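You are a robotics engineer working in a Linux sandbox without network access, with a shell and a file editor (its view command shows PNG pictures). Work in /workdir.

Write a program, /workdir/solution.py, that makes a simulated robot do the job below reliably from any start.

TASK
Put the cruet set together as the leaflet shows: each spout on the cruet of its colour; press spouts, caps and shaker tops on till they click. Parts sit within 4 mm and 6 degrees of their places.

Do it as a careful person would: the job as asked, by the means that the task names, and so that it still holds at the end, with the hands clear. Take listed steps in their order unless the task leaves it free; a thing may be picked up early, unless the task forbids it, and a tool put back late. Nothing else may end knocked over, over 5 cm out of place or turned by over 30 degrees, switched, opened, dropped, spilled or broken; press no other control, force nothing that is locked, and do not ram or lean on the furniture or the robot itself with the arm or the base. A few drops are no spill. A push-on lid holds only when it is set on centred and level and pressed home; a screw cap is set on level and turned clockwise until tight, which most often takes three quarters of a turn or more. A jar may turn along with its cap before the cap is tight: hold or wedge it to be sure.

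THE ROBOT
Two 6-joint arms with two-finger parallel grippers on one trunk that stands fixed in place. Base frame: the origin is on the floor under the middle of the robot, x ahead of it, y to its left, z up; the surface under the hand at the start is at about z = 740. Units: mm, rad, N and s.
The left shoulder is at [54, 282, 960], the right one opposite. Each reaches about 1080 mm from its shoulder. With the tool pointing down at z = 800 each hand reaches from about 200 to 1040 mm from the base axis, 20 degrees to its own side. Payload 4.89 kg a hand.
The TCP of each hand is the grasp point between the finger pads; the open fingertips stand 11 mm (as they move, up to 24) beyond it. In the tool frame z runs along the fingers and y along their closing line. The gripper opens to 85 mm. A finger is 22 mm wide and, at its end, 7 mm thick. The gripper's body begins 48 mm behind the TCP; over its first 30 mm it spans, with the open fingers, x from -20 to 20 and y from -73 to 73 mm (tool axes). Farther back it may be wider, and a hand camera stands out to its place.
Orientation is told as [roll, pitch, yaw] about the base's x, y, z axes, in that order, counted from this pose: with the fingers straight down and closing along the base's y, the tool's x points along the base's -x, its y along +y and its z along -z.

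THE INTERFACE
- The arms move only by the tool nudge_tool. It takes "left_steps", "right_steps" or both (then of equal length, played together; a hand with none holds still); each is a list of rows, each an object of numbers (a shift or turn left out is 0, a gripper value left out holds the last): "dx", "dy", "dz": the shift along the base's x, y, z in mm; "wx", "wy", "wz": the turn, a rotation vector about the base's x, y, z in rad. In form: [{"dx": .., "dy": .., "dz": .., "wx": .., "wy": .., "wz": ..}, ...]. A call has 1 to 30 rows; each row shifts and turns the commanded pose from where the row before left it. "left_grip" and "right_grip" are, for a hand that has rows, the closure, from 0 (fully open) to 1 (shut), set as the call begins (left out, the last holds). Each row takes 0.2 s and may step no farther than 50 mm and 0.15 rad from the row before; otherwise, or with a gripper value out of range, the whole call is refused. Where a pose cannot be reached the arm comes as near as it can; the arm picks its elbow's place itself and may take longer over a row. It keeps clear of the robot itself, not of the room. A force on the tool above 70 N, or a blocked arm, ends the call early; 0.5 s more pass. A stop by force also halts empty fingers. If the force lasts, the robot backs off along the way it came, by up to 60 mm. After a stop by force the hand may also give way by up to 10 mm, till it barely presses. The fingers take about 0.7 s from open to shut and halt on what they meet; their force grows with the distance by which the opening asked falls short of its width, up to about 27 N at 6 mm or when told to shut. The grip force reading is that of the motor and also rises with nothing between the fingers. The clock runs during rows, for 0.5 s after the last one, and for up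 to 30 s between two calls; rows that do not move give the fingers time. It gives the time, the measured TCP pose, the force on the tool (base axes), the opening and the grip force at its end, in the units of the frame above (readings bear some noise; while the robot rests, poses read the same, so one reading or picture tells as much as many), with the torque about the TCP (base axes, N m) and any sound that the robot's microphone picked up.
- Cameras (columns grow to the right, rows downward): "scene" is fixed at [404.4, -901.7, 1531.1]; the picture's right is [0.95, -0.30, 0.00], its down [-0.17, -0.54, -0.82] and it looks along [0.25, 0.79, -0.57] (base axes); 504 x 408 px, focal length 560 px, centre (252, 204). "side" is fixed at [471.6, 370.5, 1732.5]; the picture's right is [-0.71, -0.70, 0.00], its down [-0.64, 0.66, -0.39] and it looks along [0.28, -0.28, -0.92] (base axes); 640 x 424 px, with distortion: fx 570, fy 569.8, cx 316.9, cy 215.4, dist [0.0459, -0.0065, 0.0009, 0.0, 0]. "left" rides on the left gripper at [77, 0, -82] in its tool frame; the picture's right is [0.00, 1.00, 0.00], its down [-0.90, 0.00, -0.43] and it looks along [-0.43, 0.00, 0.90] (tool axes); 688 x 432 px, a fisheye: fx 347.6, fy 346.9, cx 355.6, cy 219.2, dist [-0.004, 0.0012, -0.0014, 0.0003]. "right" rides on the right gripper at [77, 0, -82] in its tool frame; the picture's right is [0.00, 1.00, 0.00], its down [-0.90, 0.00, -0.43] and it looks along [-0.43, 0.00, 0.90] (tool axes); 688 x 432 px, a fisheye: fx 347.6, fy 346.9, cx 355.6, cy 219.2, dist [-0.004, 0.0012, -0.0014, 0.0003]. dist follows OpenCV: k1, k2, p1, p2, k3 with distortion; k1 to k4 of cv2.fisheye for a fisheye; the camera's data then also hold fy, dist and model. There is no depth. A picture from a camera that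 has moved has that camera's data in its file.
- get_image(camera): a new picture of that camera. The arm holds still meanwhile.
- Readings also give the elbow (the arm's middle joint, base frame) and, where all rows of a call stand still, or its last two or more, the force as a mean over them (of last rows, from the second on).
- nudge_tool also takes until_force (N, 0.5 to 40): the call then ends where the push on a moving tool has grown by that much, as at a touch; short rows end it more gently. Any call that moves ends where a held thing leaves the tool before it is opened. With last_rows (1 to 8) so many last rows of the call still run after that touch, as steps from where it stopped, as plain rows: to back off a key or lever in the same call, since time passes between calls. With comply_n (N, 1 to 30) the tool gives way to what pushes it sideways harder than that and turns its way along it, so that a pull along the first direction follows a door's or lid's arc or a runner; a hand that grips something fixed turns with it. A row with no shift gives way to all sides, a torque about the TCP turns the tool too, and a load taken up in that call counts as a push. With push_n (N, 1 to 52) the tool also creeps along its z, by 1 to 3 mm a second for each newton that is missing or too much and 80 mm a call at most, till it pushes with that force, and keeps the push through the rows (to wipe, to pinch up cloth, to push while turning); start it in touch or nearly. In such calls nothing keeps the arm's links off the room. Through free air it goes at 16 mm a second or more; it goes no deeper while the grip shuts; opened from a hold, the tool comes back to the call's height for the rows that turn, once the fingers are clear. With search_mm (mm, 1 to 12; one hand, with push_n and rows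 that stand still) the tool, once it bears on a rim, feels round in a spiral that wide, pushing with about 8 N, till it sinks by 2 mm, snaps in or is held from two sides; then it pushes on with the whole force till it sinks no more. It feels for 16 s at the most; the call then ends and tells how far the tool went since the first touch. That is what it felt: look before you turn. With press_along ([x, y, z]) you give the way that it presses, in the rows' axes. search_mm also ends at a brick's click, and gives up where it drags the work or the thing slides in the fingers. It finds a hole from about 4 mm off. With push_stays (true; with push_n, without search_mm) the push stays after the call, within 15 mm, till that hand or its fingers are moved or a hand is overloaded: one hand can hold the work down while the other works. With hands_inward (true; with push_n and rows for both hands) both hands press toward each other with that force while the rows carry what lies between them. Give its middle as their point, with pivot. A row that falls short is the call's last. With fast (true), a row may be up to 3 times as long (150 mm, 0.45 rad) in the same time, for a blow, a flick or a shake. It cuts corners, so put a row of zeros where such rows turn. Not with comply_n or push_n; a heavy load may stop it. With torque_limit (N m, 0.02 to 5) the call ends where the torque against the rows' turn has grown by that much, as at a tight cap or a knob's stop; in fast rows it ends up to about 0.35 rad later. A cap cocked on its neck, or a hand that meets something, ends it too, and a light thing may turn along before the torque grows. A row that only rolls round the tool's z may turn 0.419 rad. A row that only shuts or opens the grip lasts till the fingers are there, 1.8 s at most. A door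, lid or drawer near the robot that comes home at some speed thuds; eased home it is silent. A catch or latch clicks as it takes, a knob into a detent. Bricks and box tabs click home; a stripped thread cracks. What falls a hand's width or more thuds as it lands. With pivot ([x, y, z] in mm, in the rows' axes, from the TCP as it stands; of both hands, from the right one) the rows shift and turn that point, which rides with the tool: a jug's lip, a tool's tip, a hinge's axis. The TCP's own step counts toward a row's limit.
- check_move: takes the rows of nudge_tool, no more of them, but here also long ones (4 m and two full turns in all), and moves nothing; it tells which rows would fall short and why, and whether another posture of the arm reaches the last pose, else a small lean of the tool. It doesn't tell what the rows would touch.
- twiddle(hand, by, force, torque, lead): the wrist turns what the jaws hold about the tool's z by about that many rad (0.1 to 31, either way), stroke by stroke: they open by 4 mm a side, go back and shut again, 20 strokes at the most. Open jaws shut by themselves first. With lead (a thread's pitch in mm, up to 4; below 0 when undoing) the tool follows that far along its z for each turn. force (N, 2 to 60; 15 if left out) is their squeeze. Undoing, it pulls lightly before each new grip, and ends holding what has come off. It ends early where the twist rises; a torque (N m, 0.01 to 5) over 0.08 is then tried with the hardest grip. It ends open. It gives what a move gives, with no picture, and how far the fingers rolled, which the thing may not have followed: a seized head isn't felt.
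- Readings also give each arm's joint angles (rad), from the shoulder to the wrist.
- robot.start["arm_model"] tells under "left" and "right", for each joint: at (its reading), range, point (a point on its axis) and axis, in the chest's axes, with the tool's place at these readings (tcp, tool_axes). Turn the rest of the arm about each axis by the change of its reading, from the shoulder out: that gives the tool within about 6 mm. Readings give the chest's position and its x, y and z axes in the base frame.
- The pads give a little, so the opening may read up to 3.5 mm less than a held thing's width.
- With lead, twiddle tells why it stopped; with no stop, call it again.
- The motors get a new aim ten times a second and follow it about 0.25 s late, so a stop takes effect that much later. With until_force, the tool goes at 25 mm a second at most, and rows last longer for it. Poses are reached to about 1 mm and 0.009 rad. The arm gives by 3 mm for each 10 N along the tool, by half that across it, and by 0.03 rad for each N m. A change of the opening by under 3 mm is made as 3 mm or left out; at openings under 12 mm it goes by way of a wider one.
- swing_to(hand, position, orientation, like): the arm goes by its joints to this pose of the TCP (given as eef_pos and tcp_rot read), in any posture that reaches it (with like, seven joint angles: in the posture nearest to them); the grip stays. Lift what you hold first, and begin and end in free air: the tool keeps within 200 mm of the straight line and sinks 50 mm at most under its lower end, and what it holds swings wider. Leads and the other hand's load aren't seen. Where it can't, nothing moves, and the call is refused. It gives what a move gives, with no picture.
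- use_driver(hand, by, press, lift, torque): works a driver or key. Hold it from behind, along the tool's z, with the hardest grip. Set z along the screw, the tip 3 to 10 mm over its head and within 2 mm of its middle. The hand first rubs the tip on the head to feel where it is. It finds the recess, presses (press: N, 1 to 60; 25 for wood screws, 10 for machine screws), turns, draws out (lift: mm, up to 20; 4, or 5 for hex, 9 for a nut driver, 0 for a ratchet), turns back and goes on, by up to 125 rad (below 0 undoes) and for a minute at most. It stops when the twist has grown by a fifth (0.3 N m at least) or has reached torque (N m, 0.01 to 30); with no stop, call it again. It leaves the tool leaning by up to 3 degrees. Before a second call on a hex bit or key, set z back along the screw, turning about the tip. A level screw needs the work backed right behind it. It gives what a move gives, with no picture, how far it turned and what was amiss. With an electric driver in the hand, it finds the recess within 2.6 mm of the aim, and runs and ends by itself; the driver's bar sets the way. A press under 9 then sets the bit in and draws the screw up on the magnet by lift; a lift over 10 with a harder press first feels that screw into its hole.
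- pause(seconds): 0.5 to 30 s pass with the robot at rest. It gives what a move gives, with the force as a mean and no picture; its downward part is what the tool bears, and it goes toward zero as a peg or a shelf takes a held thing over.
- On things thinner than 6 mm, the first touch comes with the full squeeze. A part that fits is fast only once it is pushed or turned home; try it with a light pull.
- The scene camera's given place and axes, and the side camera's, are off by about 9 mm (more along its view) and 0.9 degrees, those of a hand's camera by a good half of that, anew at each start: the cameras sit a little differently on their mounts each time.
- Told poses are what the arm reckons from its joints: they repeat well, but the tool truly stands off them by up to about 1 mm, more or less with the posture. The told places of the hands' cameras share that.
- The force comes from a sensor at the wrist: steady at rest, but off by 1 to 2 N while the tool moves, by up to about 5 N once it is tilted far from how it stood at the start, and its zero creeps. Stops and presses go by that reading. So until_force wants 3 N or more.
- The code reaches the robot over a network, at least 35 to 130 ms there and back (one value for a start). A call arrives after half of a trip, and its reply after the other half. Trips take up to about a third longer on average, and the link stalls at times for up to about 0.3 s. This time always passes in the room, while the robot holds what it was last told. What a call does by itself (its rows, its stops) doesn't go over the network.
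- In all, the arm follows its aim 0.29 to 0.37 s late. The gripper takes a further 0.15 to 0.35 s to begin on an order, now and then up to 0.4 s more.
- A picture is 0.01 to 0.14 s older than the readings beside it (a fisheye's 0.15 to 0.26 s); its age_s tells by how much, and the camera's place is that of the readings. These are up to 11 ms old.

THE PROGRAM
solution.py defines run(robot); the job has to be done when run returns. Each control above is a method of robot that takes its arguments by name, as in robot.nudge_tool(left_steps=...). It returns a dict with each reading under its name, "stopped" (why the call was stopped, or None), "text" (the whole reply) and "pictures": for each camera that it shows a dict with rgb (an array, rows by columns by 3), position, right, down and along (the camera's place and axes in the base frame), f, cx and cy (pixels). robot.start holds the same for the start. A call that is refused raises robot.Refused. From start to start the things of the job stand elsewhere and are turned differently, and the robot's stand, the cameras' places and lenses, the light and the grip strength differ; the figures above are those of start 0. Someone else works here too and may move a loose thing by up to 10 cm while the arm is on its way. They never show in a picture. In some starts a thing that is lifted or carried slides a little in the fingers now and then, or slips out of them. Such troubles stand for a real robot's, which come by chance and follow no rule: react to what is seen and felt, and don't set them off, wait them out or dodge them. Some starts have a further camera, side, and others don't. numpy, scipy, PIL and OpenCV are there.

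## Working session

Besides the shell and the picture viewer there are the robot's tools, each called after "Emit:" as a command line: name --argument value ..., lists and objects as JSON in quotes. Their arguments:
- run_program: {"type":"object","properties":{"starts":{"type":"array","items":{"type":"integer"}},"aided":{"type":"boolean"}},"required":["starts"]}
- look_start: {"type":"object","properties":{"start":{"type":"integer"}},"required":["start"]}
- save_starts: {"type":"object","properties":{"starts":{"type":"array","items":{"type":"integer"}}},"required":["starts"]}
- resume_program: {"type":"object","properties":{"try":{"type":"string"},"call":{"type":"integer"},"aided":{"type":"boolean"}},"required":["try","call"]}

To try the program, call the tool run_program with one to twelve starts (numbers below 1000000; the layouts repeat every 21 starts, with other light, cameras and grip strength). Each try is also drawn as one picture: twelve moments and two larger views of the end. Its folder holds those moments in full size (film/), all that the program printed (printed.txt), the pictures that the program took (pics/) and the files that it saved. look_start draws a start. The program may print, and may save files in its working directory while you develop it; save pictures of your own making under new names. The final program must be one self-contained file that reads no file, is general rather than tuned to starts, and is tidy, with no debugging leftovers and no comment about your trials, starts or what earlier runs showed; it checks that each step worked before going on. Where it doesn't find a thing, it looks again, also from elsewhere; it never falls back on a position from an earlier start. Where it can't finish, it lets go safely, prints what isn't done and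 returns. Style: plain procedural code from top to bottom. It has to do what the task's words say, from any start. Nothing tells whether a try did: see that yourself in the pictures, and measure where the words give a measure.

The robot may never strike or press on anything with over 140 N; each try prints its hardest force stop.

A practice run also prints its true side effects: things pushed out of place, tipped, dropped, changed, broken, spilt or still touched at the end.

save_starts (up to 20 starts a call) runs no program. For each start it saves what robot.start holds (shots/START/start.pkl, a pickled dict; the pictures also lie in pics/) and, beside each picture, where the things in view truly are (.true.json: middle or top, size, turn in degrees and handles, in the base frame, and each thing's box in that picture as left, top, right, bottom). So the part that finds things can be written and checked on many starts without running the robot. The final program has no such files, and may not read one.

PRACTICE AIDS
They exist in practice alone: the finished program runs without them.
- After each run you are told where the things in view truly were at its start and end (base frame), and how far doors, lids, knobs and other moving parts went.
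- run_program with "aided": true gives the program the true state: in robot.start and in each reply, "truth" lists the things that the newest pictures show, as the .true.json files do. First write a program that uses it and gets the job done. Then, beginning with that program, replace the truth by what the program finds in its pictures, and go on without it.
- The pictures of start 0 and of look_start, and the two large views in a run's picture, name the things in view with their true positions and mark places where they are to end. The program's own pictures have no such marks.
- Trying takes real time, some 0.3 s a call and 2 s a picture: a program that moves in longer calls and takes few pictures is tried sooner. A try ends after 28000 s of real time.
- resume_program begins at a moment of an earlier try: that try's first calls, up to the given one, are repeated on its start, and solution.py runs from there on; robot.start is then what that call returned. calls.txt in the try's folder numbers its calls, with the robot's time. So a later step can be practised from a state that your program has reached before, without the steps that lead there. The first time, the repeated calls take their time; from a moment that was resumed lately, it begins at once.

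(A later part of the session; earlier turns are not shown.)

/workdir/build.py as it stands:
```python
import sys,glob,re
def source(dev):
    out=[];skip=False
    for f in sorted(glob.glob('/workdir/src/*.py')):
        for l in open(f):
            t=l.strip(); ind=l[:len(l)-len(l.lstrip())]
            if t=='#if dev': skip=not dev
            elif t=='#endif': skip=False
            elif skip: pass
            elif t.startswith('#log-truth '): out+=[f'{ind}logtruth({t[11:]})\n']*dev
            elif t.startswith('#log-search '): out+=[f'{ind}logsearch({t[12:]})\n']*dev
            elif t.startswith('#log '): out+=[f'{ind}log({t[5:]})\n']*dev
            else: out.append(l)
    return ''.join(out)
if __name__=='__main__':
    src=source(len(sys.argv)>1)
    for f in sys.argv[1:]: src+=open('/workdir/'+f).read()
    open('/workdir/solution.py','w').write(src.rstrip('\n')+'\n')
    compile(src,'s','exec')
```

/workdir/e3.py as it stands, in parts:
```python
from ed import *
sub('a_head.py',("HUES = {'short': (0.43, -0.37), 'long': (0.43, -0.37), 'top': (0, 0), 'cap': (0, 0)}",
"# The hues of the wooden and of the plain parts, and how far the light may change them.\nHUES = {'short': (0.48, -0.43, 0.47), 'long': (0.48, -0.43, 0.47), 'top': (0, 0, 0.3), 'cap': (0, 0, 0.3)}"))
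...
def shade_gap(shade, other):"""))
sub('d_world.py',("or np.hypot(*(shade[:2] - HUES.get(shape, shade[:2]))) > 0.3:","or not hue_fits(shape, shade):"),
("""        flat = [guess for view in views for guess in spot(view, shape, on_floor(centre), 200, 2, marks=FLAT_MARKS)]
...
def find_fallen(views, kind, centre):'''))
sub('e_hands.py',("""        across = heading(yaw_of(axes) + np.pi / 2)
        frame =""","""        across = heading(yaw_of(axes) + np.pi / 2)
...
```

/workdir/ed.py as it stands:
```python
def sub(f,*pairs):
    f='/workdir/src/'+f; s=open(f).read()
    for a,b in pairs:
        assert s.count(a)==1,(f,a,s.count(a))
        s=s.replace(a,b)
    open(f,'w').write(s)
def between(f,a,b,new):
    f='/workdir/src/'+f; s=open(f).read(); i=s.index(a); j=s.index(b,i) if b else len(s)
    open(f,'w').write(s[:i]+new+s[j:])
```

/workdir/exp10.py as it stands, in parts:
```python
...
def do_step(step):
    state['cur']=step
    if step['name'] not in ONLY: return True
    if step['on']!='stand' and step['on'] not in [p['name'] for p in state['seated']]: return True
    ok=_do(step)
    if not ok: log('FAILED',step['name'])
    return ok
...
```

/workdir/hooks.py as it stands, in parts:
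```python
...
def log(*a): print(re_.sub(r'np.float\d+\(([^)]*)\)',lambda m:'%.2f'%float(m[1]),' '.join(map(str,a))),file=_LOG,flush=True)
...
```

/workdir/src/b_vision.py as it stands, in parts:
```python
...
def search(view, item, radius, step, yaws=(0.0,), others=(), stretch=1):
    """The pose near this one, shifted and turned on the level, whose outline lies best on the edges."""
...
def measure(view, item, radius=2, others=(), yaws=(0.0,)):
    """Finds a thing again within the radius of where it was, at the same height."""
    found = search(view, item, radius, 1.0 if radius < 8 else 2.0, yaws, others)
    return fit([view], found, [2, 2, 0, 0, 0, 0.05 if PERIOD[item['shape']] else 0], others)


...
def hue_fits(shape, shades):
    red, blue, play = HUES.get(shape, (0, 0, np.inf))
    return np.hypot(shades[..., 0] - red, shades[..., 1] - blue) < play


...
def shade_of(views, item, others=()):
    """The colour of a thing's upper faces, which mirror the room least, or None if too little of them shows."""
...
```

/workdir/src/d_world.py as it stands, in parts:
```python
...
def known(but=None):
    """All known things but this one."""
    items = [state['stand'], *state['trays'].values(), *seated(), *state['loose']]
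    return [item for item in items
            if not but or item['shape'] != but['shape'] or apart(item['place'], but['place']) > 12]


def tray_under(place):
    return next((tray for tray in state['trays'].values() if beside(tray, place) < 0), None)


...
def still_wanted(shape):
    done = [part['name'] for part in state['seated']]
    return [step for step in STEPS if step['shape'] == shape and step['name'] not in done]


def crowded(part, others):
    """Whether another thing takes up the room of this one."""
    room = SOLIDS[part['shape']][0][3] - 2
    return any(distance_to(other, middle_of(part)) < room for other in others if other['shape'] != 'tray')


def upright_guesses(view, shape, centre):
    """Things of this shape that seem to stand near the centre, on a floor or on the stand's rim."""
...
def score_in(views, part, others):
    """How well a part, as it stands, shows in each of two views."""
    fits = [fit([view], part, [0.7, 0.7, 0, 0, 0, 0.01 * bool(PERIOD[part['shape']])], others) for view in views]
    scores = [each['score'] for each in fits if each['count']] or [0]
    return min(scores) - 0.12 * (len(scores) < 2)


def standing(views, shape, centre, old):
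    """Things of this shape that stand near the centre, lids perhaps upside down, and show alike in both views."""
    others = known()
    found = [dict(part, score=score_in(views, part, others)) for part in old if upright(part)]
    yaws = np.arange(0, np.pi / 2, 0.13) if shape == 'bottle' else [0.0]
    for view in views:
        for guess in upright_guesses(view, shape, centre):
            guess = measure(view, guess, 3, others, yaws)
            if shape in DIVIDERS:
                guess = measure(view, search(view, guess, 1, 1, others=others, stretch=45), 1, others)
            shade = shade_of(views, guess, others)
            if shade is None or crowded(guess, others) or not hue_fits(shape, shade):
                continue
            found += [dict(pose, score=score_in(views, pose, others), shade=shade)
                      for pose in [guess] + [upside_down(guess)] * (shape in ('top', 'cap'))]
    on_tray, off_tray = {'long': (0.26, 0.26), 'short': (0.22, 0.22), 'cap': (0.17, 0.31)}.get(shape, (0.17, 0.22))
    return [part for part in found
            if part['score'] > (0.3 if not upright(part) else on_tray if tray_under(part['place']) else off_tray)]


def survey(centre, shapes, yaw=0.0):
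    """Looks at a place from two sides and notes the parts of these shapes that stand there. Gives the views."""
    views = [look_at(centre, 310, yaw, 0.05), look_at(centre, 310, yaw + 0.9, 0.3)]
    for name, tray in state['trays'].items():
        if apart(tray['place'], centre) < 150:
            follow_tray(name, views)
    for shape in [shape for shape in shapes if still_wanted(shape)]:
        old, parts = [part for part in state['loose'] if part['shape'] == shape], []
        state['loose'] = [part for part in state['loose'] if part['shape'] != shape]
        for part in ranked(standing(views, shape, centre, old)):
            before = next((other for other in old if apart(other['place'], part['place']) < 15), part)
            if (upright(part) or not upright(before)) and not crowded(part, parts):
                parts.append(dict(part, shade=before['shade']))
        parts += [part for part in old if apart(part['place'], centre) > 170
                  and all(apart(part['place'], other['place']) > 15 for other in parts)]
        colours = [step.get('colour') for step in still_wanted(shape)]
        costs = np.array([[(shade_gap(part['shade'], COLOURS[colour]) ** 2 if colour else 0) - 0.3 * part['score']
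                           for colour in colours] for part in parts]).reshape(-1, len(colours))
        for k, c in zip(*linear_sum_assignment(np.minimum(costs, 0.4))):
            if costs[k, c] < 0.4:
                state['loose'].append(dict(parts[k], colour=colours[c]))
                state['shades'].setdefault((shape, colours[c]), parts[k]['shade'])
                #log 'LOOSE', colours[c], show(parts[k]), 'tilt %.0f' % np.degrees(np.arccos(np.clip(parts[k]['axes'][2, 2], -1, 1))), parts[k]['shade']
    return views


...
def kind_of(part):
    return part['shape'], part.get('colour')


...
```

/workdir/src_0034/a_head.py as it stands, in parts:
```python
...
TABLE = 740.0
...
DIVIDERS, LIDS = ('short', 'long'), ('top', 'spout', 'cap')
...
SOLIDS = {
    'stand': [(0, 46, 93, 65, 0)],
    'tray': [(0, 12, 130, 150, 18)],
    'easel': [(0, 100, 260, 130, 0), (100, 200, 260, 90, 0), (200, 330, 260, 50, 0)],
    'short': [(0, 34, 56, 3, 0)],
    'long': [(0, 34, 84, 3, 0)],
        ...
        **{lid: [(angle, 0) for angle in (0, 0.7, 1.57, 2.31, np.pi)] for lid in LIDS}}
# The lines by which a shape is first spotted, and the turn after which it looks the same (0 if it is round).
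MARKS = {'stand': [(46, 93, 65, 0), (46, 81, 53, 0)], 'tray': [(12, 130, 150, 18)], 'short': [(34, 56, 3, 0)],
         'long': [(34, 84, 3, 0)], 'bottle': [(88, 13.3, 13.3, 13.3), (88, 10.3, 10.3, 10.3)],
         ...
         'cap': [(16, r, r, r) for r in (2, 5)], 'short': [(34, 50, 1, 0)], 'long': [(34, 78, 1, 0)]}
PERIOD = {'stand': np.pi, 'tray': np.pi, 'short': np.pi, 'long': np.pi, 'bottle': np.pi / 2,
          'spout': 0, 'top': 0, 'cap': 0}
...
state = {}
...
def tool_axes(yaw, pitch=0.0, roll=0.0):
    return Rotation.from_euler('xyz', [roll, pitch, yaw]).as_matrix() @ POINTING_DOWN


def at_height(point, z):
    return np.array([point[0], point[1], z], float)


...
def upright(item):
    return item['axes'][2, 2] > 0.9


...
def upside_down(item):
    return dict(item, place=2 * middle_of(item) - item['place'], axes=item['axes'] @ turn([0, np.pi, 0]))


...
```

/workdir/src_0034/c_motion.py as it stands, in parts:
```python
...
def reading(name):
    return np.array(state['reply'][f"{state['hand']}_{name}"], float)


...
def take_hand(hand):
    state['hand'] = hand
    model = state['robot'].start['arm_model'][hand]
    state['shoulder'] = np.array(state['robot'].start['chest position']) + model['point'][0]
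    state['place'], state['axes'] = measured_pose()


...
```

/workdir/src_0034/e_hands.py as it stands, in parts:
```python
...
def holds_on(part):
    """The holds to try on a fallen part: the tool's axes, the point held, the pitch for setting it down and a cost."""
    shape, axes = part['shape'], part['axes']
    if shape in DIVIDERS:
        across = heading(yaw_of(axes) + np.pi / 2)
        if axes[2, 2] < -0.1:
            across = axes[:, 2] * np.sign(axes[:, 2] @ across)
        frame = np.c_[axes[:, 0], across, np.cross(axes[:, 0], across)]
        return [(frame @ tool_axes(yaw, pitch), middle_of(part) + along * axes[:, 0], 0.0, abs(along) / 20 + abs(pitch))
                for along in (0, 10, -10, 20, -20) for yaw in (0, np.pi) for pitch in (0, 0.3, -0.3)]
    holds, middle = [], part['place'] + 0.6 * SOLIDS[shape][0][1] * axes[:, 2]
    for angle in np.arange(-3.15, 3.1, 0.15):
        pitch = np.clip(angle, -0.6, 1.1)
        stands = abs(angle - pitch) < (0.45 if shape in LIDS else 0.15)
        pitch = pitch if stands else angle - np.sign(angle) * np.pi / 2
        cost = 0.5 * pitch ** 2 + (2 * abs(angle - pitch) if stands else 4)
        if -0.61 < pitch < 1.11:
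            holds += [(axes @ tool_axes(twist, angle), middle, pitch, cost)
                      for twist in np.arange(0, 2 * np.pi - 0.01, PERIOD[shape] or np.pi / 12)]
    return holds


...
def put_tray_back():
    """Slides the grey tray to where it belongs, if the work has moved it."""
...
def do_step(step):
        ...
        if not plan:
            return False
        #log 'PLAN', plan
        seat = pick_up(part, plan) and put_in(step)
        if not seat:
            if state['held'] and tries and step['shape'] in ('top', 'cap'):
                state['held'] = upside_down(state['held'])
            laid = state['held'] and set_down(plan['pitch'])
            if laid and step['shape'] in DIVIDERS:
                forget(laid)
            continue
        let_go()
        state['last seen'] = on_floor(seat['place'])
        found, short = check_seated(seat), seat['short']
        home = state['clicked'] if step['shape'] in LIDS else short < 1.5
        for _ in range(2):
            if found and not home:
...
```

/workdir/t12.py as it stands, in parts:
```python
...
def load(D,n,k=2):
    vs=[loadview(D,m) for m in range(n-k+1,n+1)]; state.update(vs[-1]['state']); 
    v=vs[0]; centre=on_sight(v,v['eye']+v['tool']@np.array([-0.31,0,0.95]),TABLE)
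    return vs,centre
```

View /workdir/v/a.png

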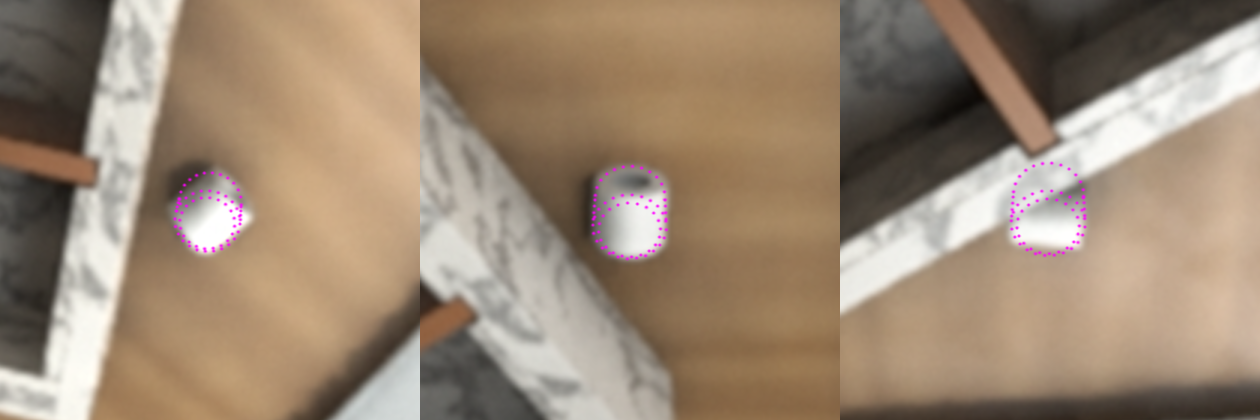

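```bash
cd /workdir; python3 - <<'E'
from ed import *
between('d_world.py','def standing(','def survey(','''def standing(views, shape, centre, old):
    """Things of this shape that stand near the centre, lids perhaps upside down, and show alike in both views."""
    others, (expected, unexpected) = known(), NEEDED_SCORES[shape]
    found = [dict(part, score=score_in(views, part, others)) for part in old if upright(part)]
    found = [part for part in found if part['score'] > expected]
    first_sight = any(kind_of(step) not in state['shades'] for step in still_wanted(shape))
    yaws = np.arange(0, np.pi / 2, 0.13) if shape == 'bottle' else [0.0]
    for view in views:
        for guess in upright_guesses(view, shape, centre):
            guess = measure(view, guess, 3, others, yaws)
            if shape in DIVIDERS:
                guess = measure(view, search(view, guess, 1, 1, others=others, stretch=45), 1, others)
            shade = shade_of(views, guess, others)
            if shade is None or crowded(guess, others) or not hue_fits(shape, shade):
                continue
            needed = expected if first_sight and tray_under(guess['place']) else unexpected
            for pose, least in [(guess, needed)] + [(upside_down(guess), 0.3)] * (shape in ('top', 'cap')):
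                score = score_in(views, pose, others)
                if score > least:
                    found.append(dict(pose, score=score, shade=shade))
    return found


''')
sub('a_head.py',("PERIOD = {'stand'","""# How well a standing part has to show to be believed, where it is expected and elsewhere.
NEEDED_SCORES = {'short': (0.22, 0.22), 'long': (0.26, 0.26), 'bottle': (0.17, 0.22),
                 'top': (0.17, 0.28), 'spout': (0.17, 0.28), 'cap': (0.17, 0.31)}
# The turn after which a shape looks the same (0 if it is round).
PERIOD = {'stand'"""),
("# The lines by which a shape is first spotted, and the turn after which it looks the same (0 if it is round).\n","# The lines by which a shape is first spotted, and those along which its colour is read.\n"))
sub('e_hands.py',("if laid and step['shape'] in DIVIDERS:","if laid and upright(laid):"),
("""    holds, middle = [], part['place'] + 0.6 * SOLIDS[shape][0][1] * axes[:, 2]
""","""    middle = part['place'] + 0.6 * SOLIDS[shape][0][1] * axes[:, 2]
    holds = [(tool_axes(yaw), middle, 0.0, 6) for yaw in np.arange(0, 2 * np.pi, np.pi / 12) if shape == 'cap']
"""))
E
awk 'length>120' src/*.py | grep -v '#log'; sed -n 1,40p t14.py | head -30
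for s in 106 107 109 110; do echo $s; awk '/^DROP/{l=p; getline; getline; v=$0} {if($0 ~ /^  #/) p=$1} END{print l, v}' runs/035_start$s/log.txt; done; for s in 106 107 109 110; do grep -B1 -A2 "^DROP" runs/035_start$s/log.txt | tail -4 | cut -c1-50 | tr '\n' ' '; echo; done
```

```text
# offline re-run of the first two surveys of logged runs: compares the parts found with the truth
from dev import *
import sys,time
VERB[0]=False
for D in sorted(d for r in sys.argv[1:] for d in glob.glob(f'runs/{r}*/')):
    if not os.path.exists(D+'v014.pkl'): continue
    n=next(k for k in range(7,20) if loadview(D,k)['state']['trays'])
    V=[loadview(D,k) for k in range(n,n+4)]
    state.update(V[0]['state']); state.update(loose=[],shades={},seated=[])
    it=iter(V); G['look_at']=lambda *a,**k: next(it); t0=time.time()
    for name,shapes in TRAYS.items(): survey(state['trays'][name]['place'],shapes)
    T={t['name']+str(t['place']):dict(name=t['name'],centre=t['place']) for t in truths(int(D.split('start')[1][:-1])%21) if 'stand' not in t['name']}
    bad=[]
    for t in T.values():
        nm=t['name'].replace('salt','white').replace('pepper','black'); sh=shape_of(nm)
        p=min([p for p in state['loose'] if p['shape']==sh],key=lambda p:apart(p['place'],t['centre']),default=None)
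        if not p or apart(p['place'],t['centre'])>3 or not upright(p) or (p['colour'] and p['colour'] not in nm): bad.append(nm)
    print(D[5:-1],len(state['loose']),len(T),bad,'min',{s:round(min([p['score'] for p in state['loose'] if p['shape']==s],default=0),2) for s in GRIPS},'%.0fs'%(time.time()-t0),flush=True)
106
#249   #251 VIEW 53
107
#187   #189 VIEW 46
109
#225   #227 VIEW 76
110
#322   #324 VIEW 71
  #249 t=473.1 n=3 d=[0. 0. 0.]  p=[348.2,326.6,88 DROP 0.09 [341.2 280.5 884.5]   #250 t=475.4 n=8 d=[ 1.6 38.8 68.7] {'left_grip'   #251 VIEW 53 
  #187 t=440.2 n=3 d=[0. 0. 0.]  p=[745.1,-65.7,95 DROP 0.65 [732.  -96.2 956.4]   #188 t=443.3 n=12 d=[ 0.8 24.3 -3.5] {'left_grip   #189 VIEW 46 
  #225 t=554.8 n=3 d=[0. 0. 0.]  p=[486.3,395.8,95 DROP 0.43 [499.6 375.4 956.1]   #226 t=558.0 n=12 d=[-17.8  15.1  -3.1] {'left_g   #227 VIEW 76 
  #322 t=680.9 n=3 d=[0. 0. 0.]  p=[888.5,224.9,90 DROP 0.51 [889.5 266.8 901.3]   #323 t=684.8 n=16 d=[ -7.8 -23.3  51.6] {'left_g   #324 VIEW 71 
```

```bash
cd /workdir; cat > exp8.py <<'E'

CASES=['/workdir/runs/035_start%s.pkl'%s for s in('106/v053','107/v046','109/v076','110/v071')]
def run(robot):
    state.update(robot=robot,reply=robot.start)
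    snaps=[_pk.load(open(p,'rb')) for p in CASES]
    d=min(snaps,key=lambda s:np.linalg.norm(s['tcp']-robot.start['left_eef_pos']))
    state.update(d['state']); take_hand('left')
    state['last seen']=at_height(reading('eef_pos'),TABLE)
    step=state['cur']; log('=====',step['name'])
    if not do_step(step): log('FAILED',step['name'])
    put_tray_back(); print(step['name'],'->',state['seated'][-1]['name'])
E
python3 build.py hooks.py exp8.py
```

```text
(no output)
```

Emit:
resume_program --try "035_start106" --call 249 --aided true

```text
start 106: the program ran to its end; ended at 581 s after 48 calls; force stops 0; side effects: none; picture: runs/036_start106/film.png
truly, at the start (base frame, mm): marble cruet stand middle [443.0, 574.0, 763.0], turned -137.0 degrees; short divider middle [475.0, 875.0, 761.0], turned -97.0 degrees; short divider middle [530.0, 868.0, 761.0], turned -97.0 degrees; long divider middle [584.0, 861.0, 761.0], turned -97.0 degrees; brown soy cruet middle [511.0, 378.0, 788.0], turned -85.0 degrees; blue vinegar cruet middle [535.0, 311.0, 788.0], turned 102.0 degrees; yellow patis cruet middle [539.0, 211.0, 788.0], turned 121.0 degrees; red ketchup cruet middle [432.0, 371.0, 788.0], turned -85.0 degrees; square salt shaker middle [439.0, 291.0, 788.0], turned -85.0 degrees; square pepper shaker middle [409.0, 214.0, 788.0], turned 123.0 degrees; brown cruet spout middle [337.0, 252.0, 760.0], turned -85.0 degrees; white spout cap middle [378.0, 964.0, 752.0], turned -97.0 degrees; blue cruet spout middle [326.0, 368.0, 760.0], turned -85.0 degrees; white spout cap middle [371.0, 914.0, 752.0], turned -97.0 degrees; yellow cruet spout middle [342.0, 195.0, 760.0], turned -85.0 degrees; white spout cap middle [365.0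, 865.0, 752.0], turned -97.0 degrees
truly, at the end (base frame, mm): marble cruet stand middle [443.0, 574.0, 763.0], turned -137.0 degrees; short divider middle [422.0, 555.0, 769.0], turned -47.0 degrees; short divider middle [464.0, 593.0, 769.0], turned -47.0 degrees; long divider middle [443.0, 574.0, 769.0], turned -137.0 degrees; brown soy cruet middle [383.0, 556.0, 796.0], turned 40.0 degrees; blue vinegar cruet middle [536.0, 311.0, 788.0], turned 102.0 degrees; yellow patis cruet middle [539.0, 211.0, 788.0], turned 121.0 degrees; red ketchup cruet middle [432.0, 370.0, 788.0], turned -85.0 degrees; square salt shaker middle [439.0, 291.0, 788.0], turned -85.0 degrees; square pepper shaker middle [426.0, 595.0, 796.0], turned 133.0 degrees; brown cruet spout middle [383.0, 556.0, 844.0], turned 58.0 degrees; white spout cap middle [378.0, 964.0, 752.0], turned -97.0 degrees; blue cruet spout middle [327.0, 368.0, 760.0], turned -85.0 degrees; white spout cap middle [371.0, 914.0, 752.0], turned -97.0 degrees; yellow cruet spout middle [342.0, 195.0, 760.0], turned -85.0 degrees; white spout cap middle [365.0, 865.0, 752.0], turned -97.0 degrees
brown spout -> brown spout
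```

Emit:
resume_program --try "035_start107" --call 187 --aided true

```text
start 107: the program ran to its end; ended at 545 s after 39 calls; force stops 0; side effects: none; picture: runs/037_start107/film.png
truly, at the start (base frame, mm): marble cruet stand middle [713.0, 14.0, 763.0], turned 169.0 degrees; short divider middle [989.0, 215.0, 761.0], turned -134.0 degrees; short divider middle [1029.0, 176.0, 761.0], turned -134.0 degrees; long divider middle [1069.0, 138.0, 761.0], turned -134.0 degrees; brown soy cruet middle [676.0, -230.0, 788.0], turned -132.0 degrees; blue vinegar cruet middle [622.0, -289.0, 788.0], turned -132.0 degrees; yellow patis cruet middle [583.0, -341.0, 788.0], turned 51.0 degrees; red ketchup cruet middle [617.0, -176.0, 788.0], turned -132.0 degrees; square salt shaker middle [563.0, -235.0, 788.0], turned -132.0 degrees; square pepper shaker middle [509.0, -294.0, 788.0], turned -132.0 degrees; brown cruet spout middle [466.0, -185.0, 760.0], turned -132.0 degrees; white spout cap middle [963.0, 343.0, 752.0], turned -134.0 degrees; blue cruet spout middle [544.0, -100.0, 760.0], turned -132.0 degrees; white spout cap middle [929.0, 307.0, 752.0], turned -134.0 degrees; yellow cruet spout middle [406.0, -224.0, 760.0], turned -14.0 degrees; white spout cap middle [894.0, 271.0, 752.0], turned -134.0 degrees
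truly, at the end (base frame, mm): marble cruet stand middle [713.0, 14.0, 763.0], turned 169.0 degrees; short divider middle [741.0, 8.0, 769.0], turned -101.0 degrees; short divider middle [686.0, 19.0, 769.0], turned -101.0 degrees; long divider middle [713.0, 14.0, 769.0], turned -11.0 degrees; brown soy cruet middle [763.0, -24.0, 796.0], turned -102.0 degrees; blue vinegar cruet middle [622.0, -289.0, 788.0], turned -133.0 degrees; yellow patis cruet middle [583.0, -342.0, 788.0], turned 51.0 degrees; red ketchup cruet middle [617.0, -176.0, 788.0], turned -133.0 degrees; square salt shaker middle [563.0, -235.0, 788.0], turned -132.0 degrees; square pepper shaker middle [709.0, -13.0, 796.0], turned -101.0 degrees; brown cruet spout middle [466.0, -186.0, 760.0], turned -133.0 degrees; white spout cap middle [965.0, 340.0, 752.0], turned -134.0 degrees; blue cruet spout middle [544.0, -100.0, 760.0], turned -132.0 degrees; white spout cap middle [930.0, 304.0, 752.0], turned -134.0 degrees; yellow cruet spout middle [406.0, -224.0, 760.0], turned -14.0 degrees; white spout cap middle [895.0, 269.0, 752.0], turned -134.0 degrees
brown bottle -> brown bottle
```

Emit:
resume_program --try "035_start109" --call 225 --aided true

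```text
start 109: the program ran to its end; ended at 743 s after 62 calls; force stops 0; side effects: none; picture: runs/038_start109/film.png
truly, at the start (base frame, mm): marble cruet stand middle [430.0, 514.0, 763.0], turned -46.0 degrees; short divider middle [456.0, 825.0, 761.0], turned -78.0 degrees; short divider middle [510.0, 836.0, 761.0], turned -78.0 degrees; long divider middle [563.0, 847.0, 761.0], turned -78.0 degrees; brown soy cruet middle [540.0, 315.0, 788.0], turned -88.0 degrees; blue vinegar cruet middle [535.0, 221.0, 788.0], turned 165.0 degrees; yellow patis cruet middle [547.0, 156.0, 788.0], turned -88.0 degrees; red ketchup cruet middle [460.0, 312.0, 788.0], turned -88.0 degrees; square salt shaker middle [463.0, 232.0, 788.0], turned -88.0 degrees; square pepper shaker middle [467.0, 152.0, 788.0], turned -88.0 degrees; brown cruet spout middle [381.0, 204.0, 760.0], turned 86.0 degrees; white spout cap middle [335.0, 875.0, 752.0], turned -78.0 degrees; blue cruet spout middle [355.0, 315.0, 760.0], turned -88.0 degrees; white spout cap middle [345.0, 827.0, 752.0], turned -78.0 degrees; yellow cruet spout middle [362.0, 141.0, 760.0], turned -88.0 degrees; white spout cap middle [355.0, 778.0, 752.0], turned -78.0 degrees
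truly, at the end (base frame, mm): marble cruet stand middle [430.0, 514.0, 763.0], turned -46.0 degrees; short divider middle [449.0, 494.0, 769.0], turned -136.0 degrees; short divider middle [411.0, 534.0, 769.0], turned -137.0 degrees; long divider middle [430.0, 513.0, 769.0], turned -46.0 degrees; brown soy cruet middle [448.0, 454.0, 796.0], turned 135.0 degrees; blue vinegar cruet middle [535.0, 221.0, 788.0], turned 165.0 degrees; yellow patis cruet middle [547.0, 155.0, 788.0], turned -88.0 degrees; red ketchup cruet middle [460.0, 312.0, 788.0], turned -88.0 degrees; square salt shaker middle [463.0, 232.0, 788.0], turned -88.0 degrees; square pepper shaker middle [410.0, 495.0, 796.0], turned -46.0 degrees; brown cruet spout middle [381.0, 203.0, 760.0], turned 86.0 degrees; white spout cap middle [335.0, 875.0, 752.0], turned -78.0 degrees; blue cruet spout middle [355.0, 314.0, 760.0], turned -88.0 degrees; white spout cap middle [345.0, 827.0, 752.0], turned -78.0 degrees; yellow cruet spout middle [362.0, 141.0, 760.0], turned -88.0 degrees; white spout cap middle [355.0, 778.0, 752.0], turned -78.0 degrees
brown bottle -> brown bottle
```

Emit:
resume_program --try "035_start110" --call 322 --aided true

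```text
start 110: the program ran to its end; ended at 974 s after 114 calls; force stops 0; side effects: none; picture: runs/039_start110/film.png
truly, at the start (base frame, mm): marble cruet stand middle [839.0, 172.0, 763.0], turned 164.0 degrees; short divider middle [1020.0, 394.0, 761.0], turned -133.0 degrees; short divider middle [1060.0, 357.0, 761.0], turned -133.0 degrees; long divider middle [1101.0, 320.0, 761.0], turned -133.0 degrees; brown soy cruet middle [739.0, -9.0, 788.0], turned -135.0 degrees; blue vinegar cruet middle [682.0, -65.0, 788.0], turned -135.0 degrees; yellow patis cruet middle [625.0, -121.0, 788.0], turned -135.0 degrees; red ketchup cruet middle [682.0, 48.0, 788.0], turned -135.0 degrees; square salt shaker middle [620.0, -17.0, 788.0], turned 51.0 degrees; square pepper shaker middle [569.0, -65.0, 788.0], turned -135.0 degrees; brown cruet spout middle [465.0, 28.0, 760.0], turned 128.0 degrees; white spout cap middle [992.0, 523.0, 752.0], turned -133.0 degrees; blue cruet spout middle [613.0, 127.0, 760.0], turned -135.0 degrees; white spout cap middle [958.0, 486.0, 752.0], turned -133.0 degrees; yellow cruet spout middle [516.0, -27.0, 760.0], turned 120.0 degrees; white spout cap middle [924.0, 449.0, 752.0], turned -133.0 degrees
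truly, at the end (base frame, mm): marble cruet stand middle [839.0, 172.0, 763.0], turned 164.0 degrees; short divider middle [866.0, 164.0, 769.0], turned -106.0 degrees; short divider middle [812.0, 180.0, 769.0], turned -105.0 degrees; long divider middle [839.0, 172.0, 769.0], turned -16.0 degrees; brown soy cruet middle [885.0, 129.0, 796.0], turned -104.0 degrees; blue vinegar cruet middle [682.0, -65.0, 788.0], turned -135.0 degrees; yellow patis cruet middle [625.0, -121.0, 788.0], turned -135.0 degrees; red ketchup cruet middle [682.0, 48.0, 788.0], turned -135.0 degrees; square salt shaker middle [620.0, -17.0, 788.0], turned 51.0 degrees; square pepper shaker middle [832.0, 145.0, 796.0], turned -106.0 degrees; brown cruet spout middle [885.0, 129.0, 844.0], turned 110.0 degrees; white spout cap middle [993.0, 521.0, 752.0], turned -132.0 degrees; blue cruet spout middle [613.0, 127.0, 760.0], turned -135.0 degrees; white spout cap middle [960.0, 484.0, 752.0], turned -132.0 degrees; yellow cruet spout middle [516.0, -27.0, 760.0], turned 120.0 degrees; white spout cap middle [926.0, 447.0, 752.0], turned -132.0 degrees
brown spout cap -> brown spout cap
```

```bash
cd /workdir && python3 build.py && wc solution.py && awk 'length>120' solution.py
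```

```text
 1725 11109 86325 solution.py
```

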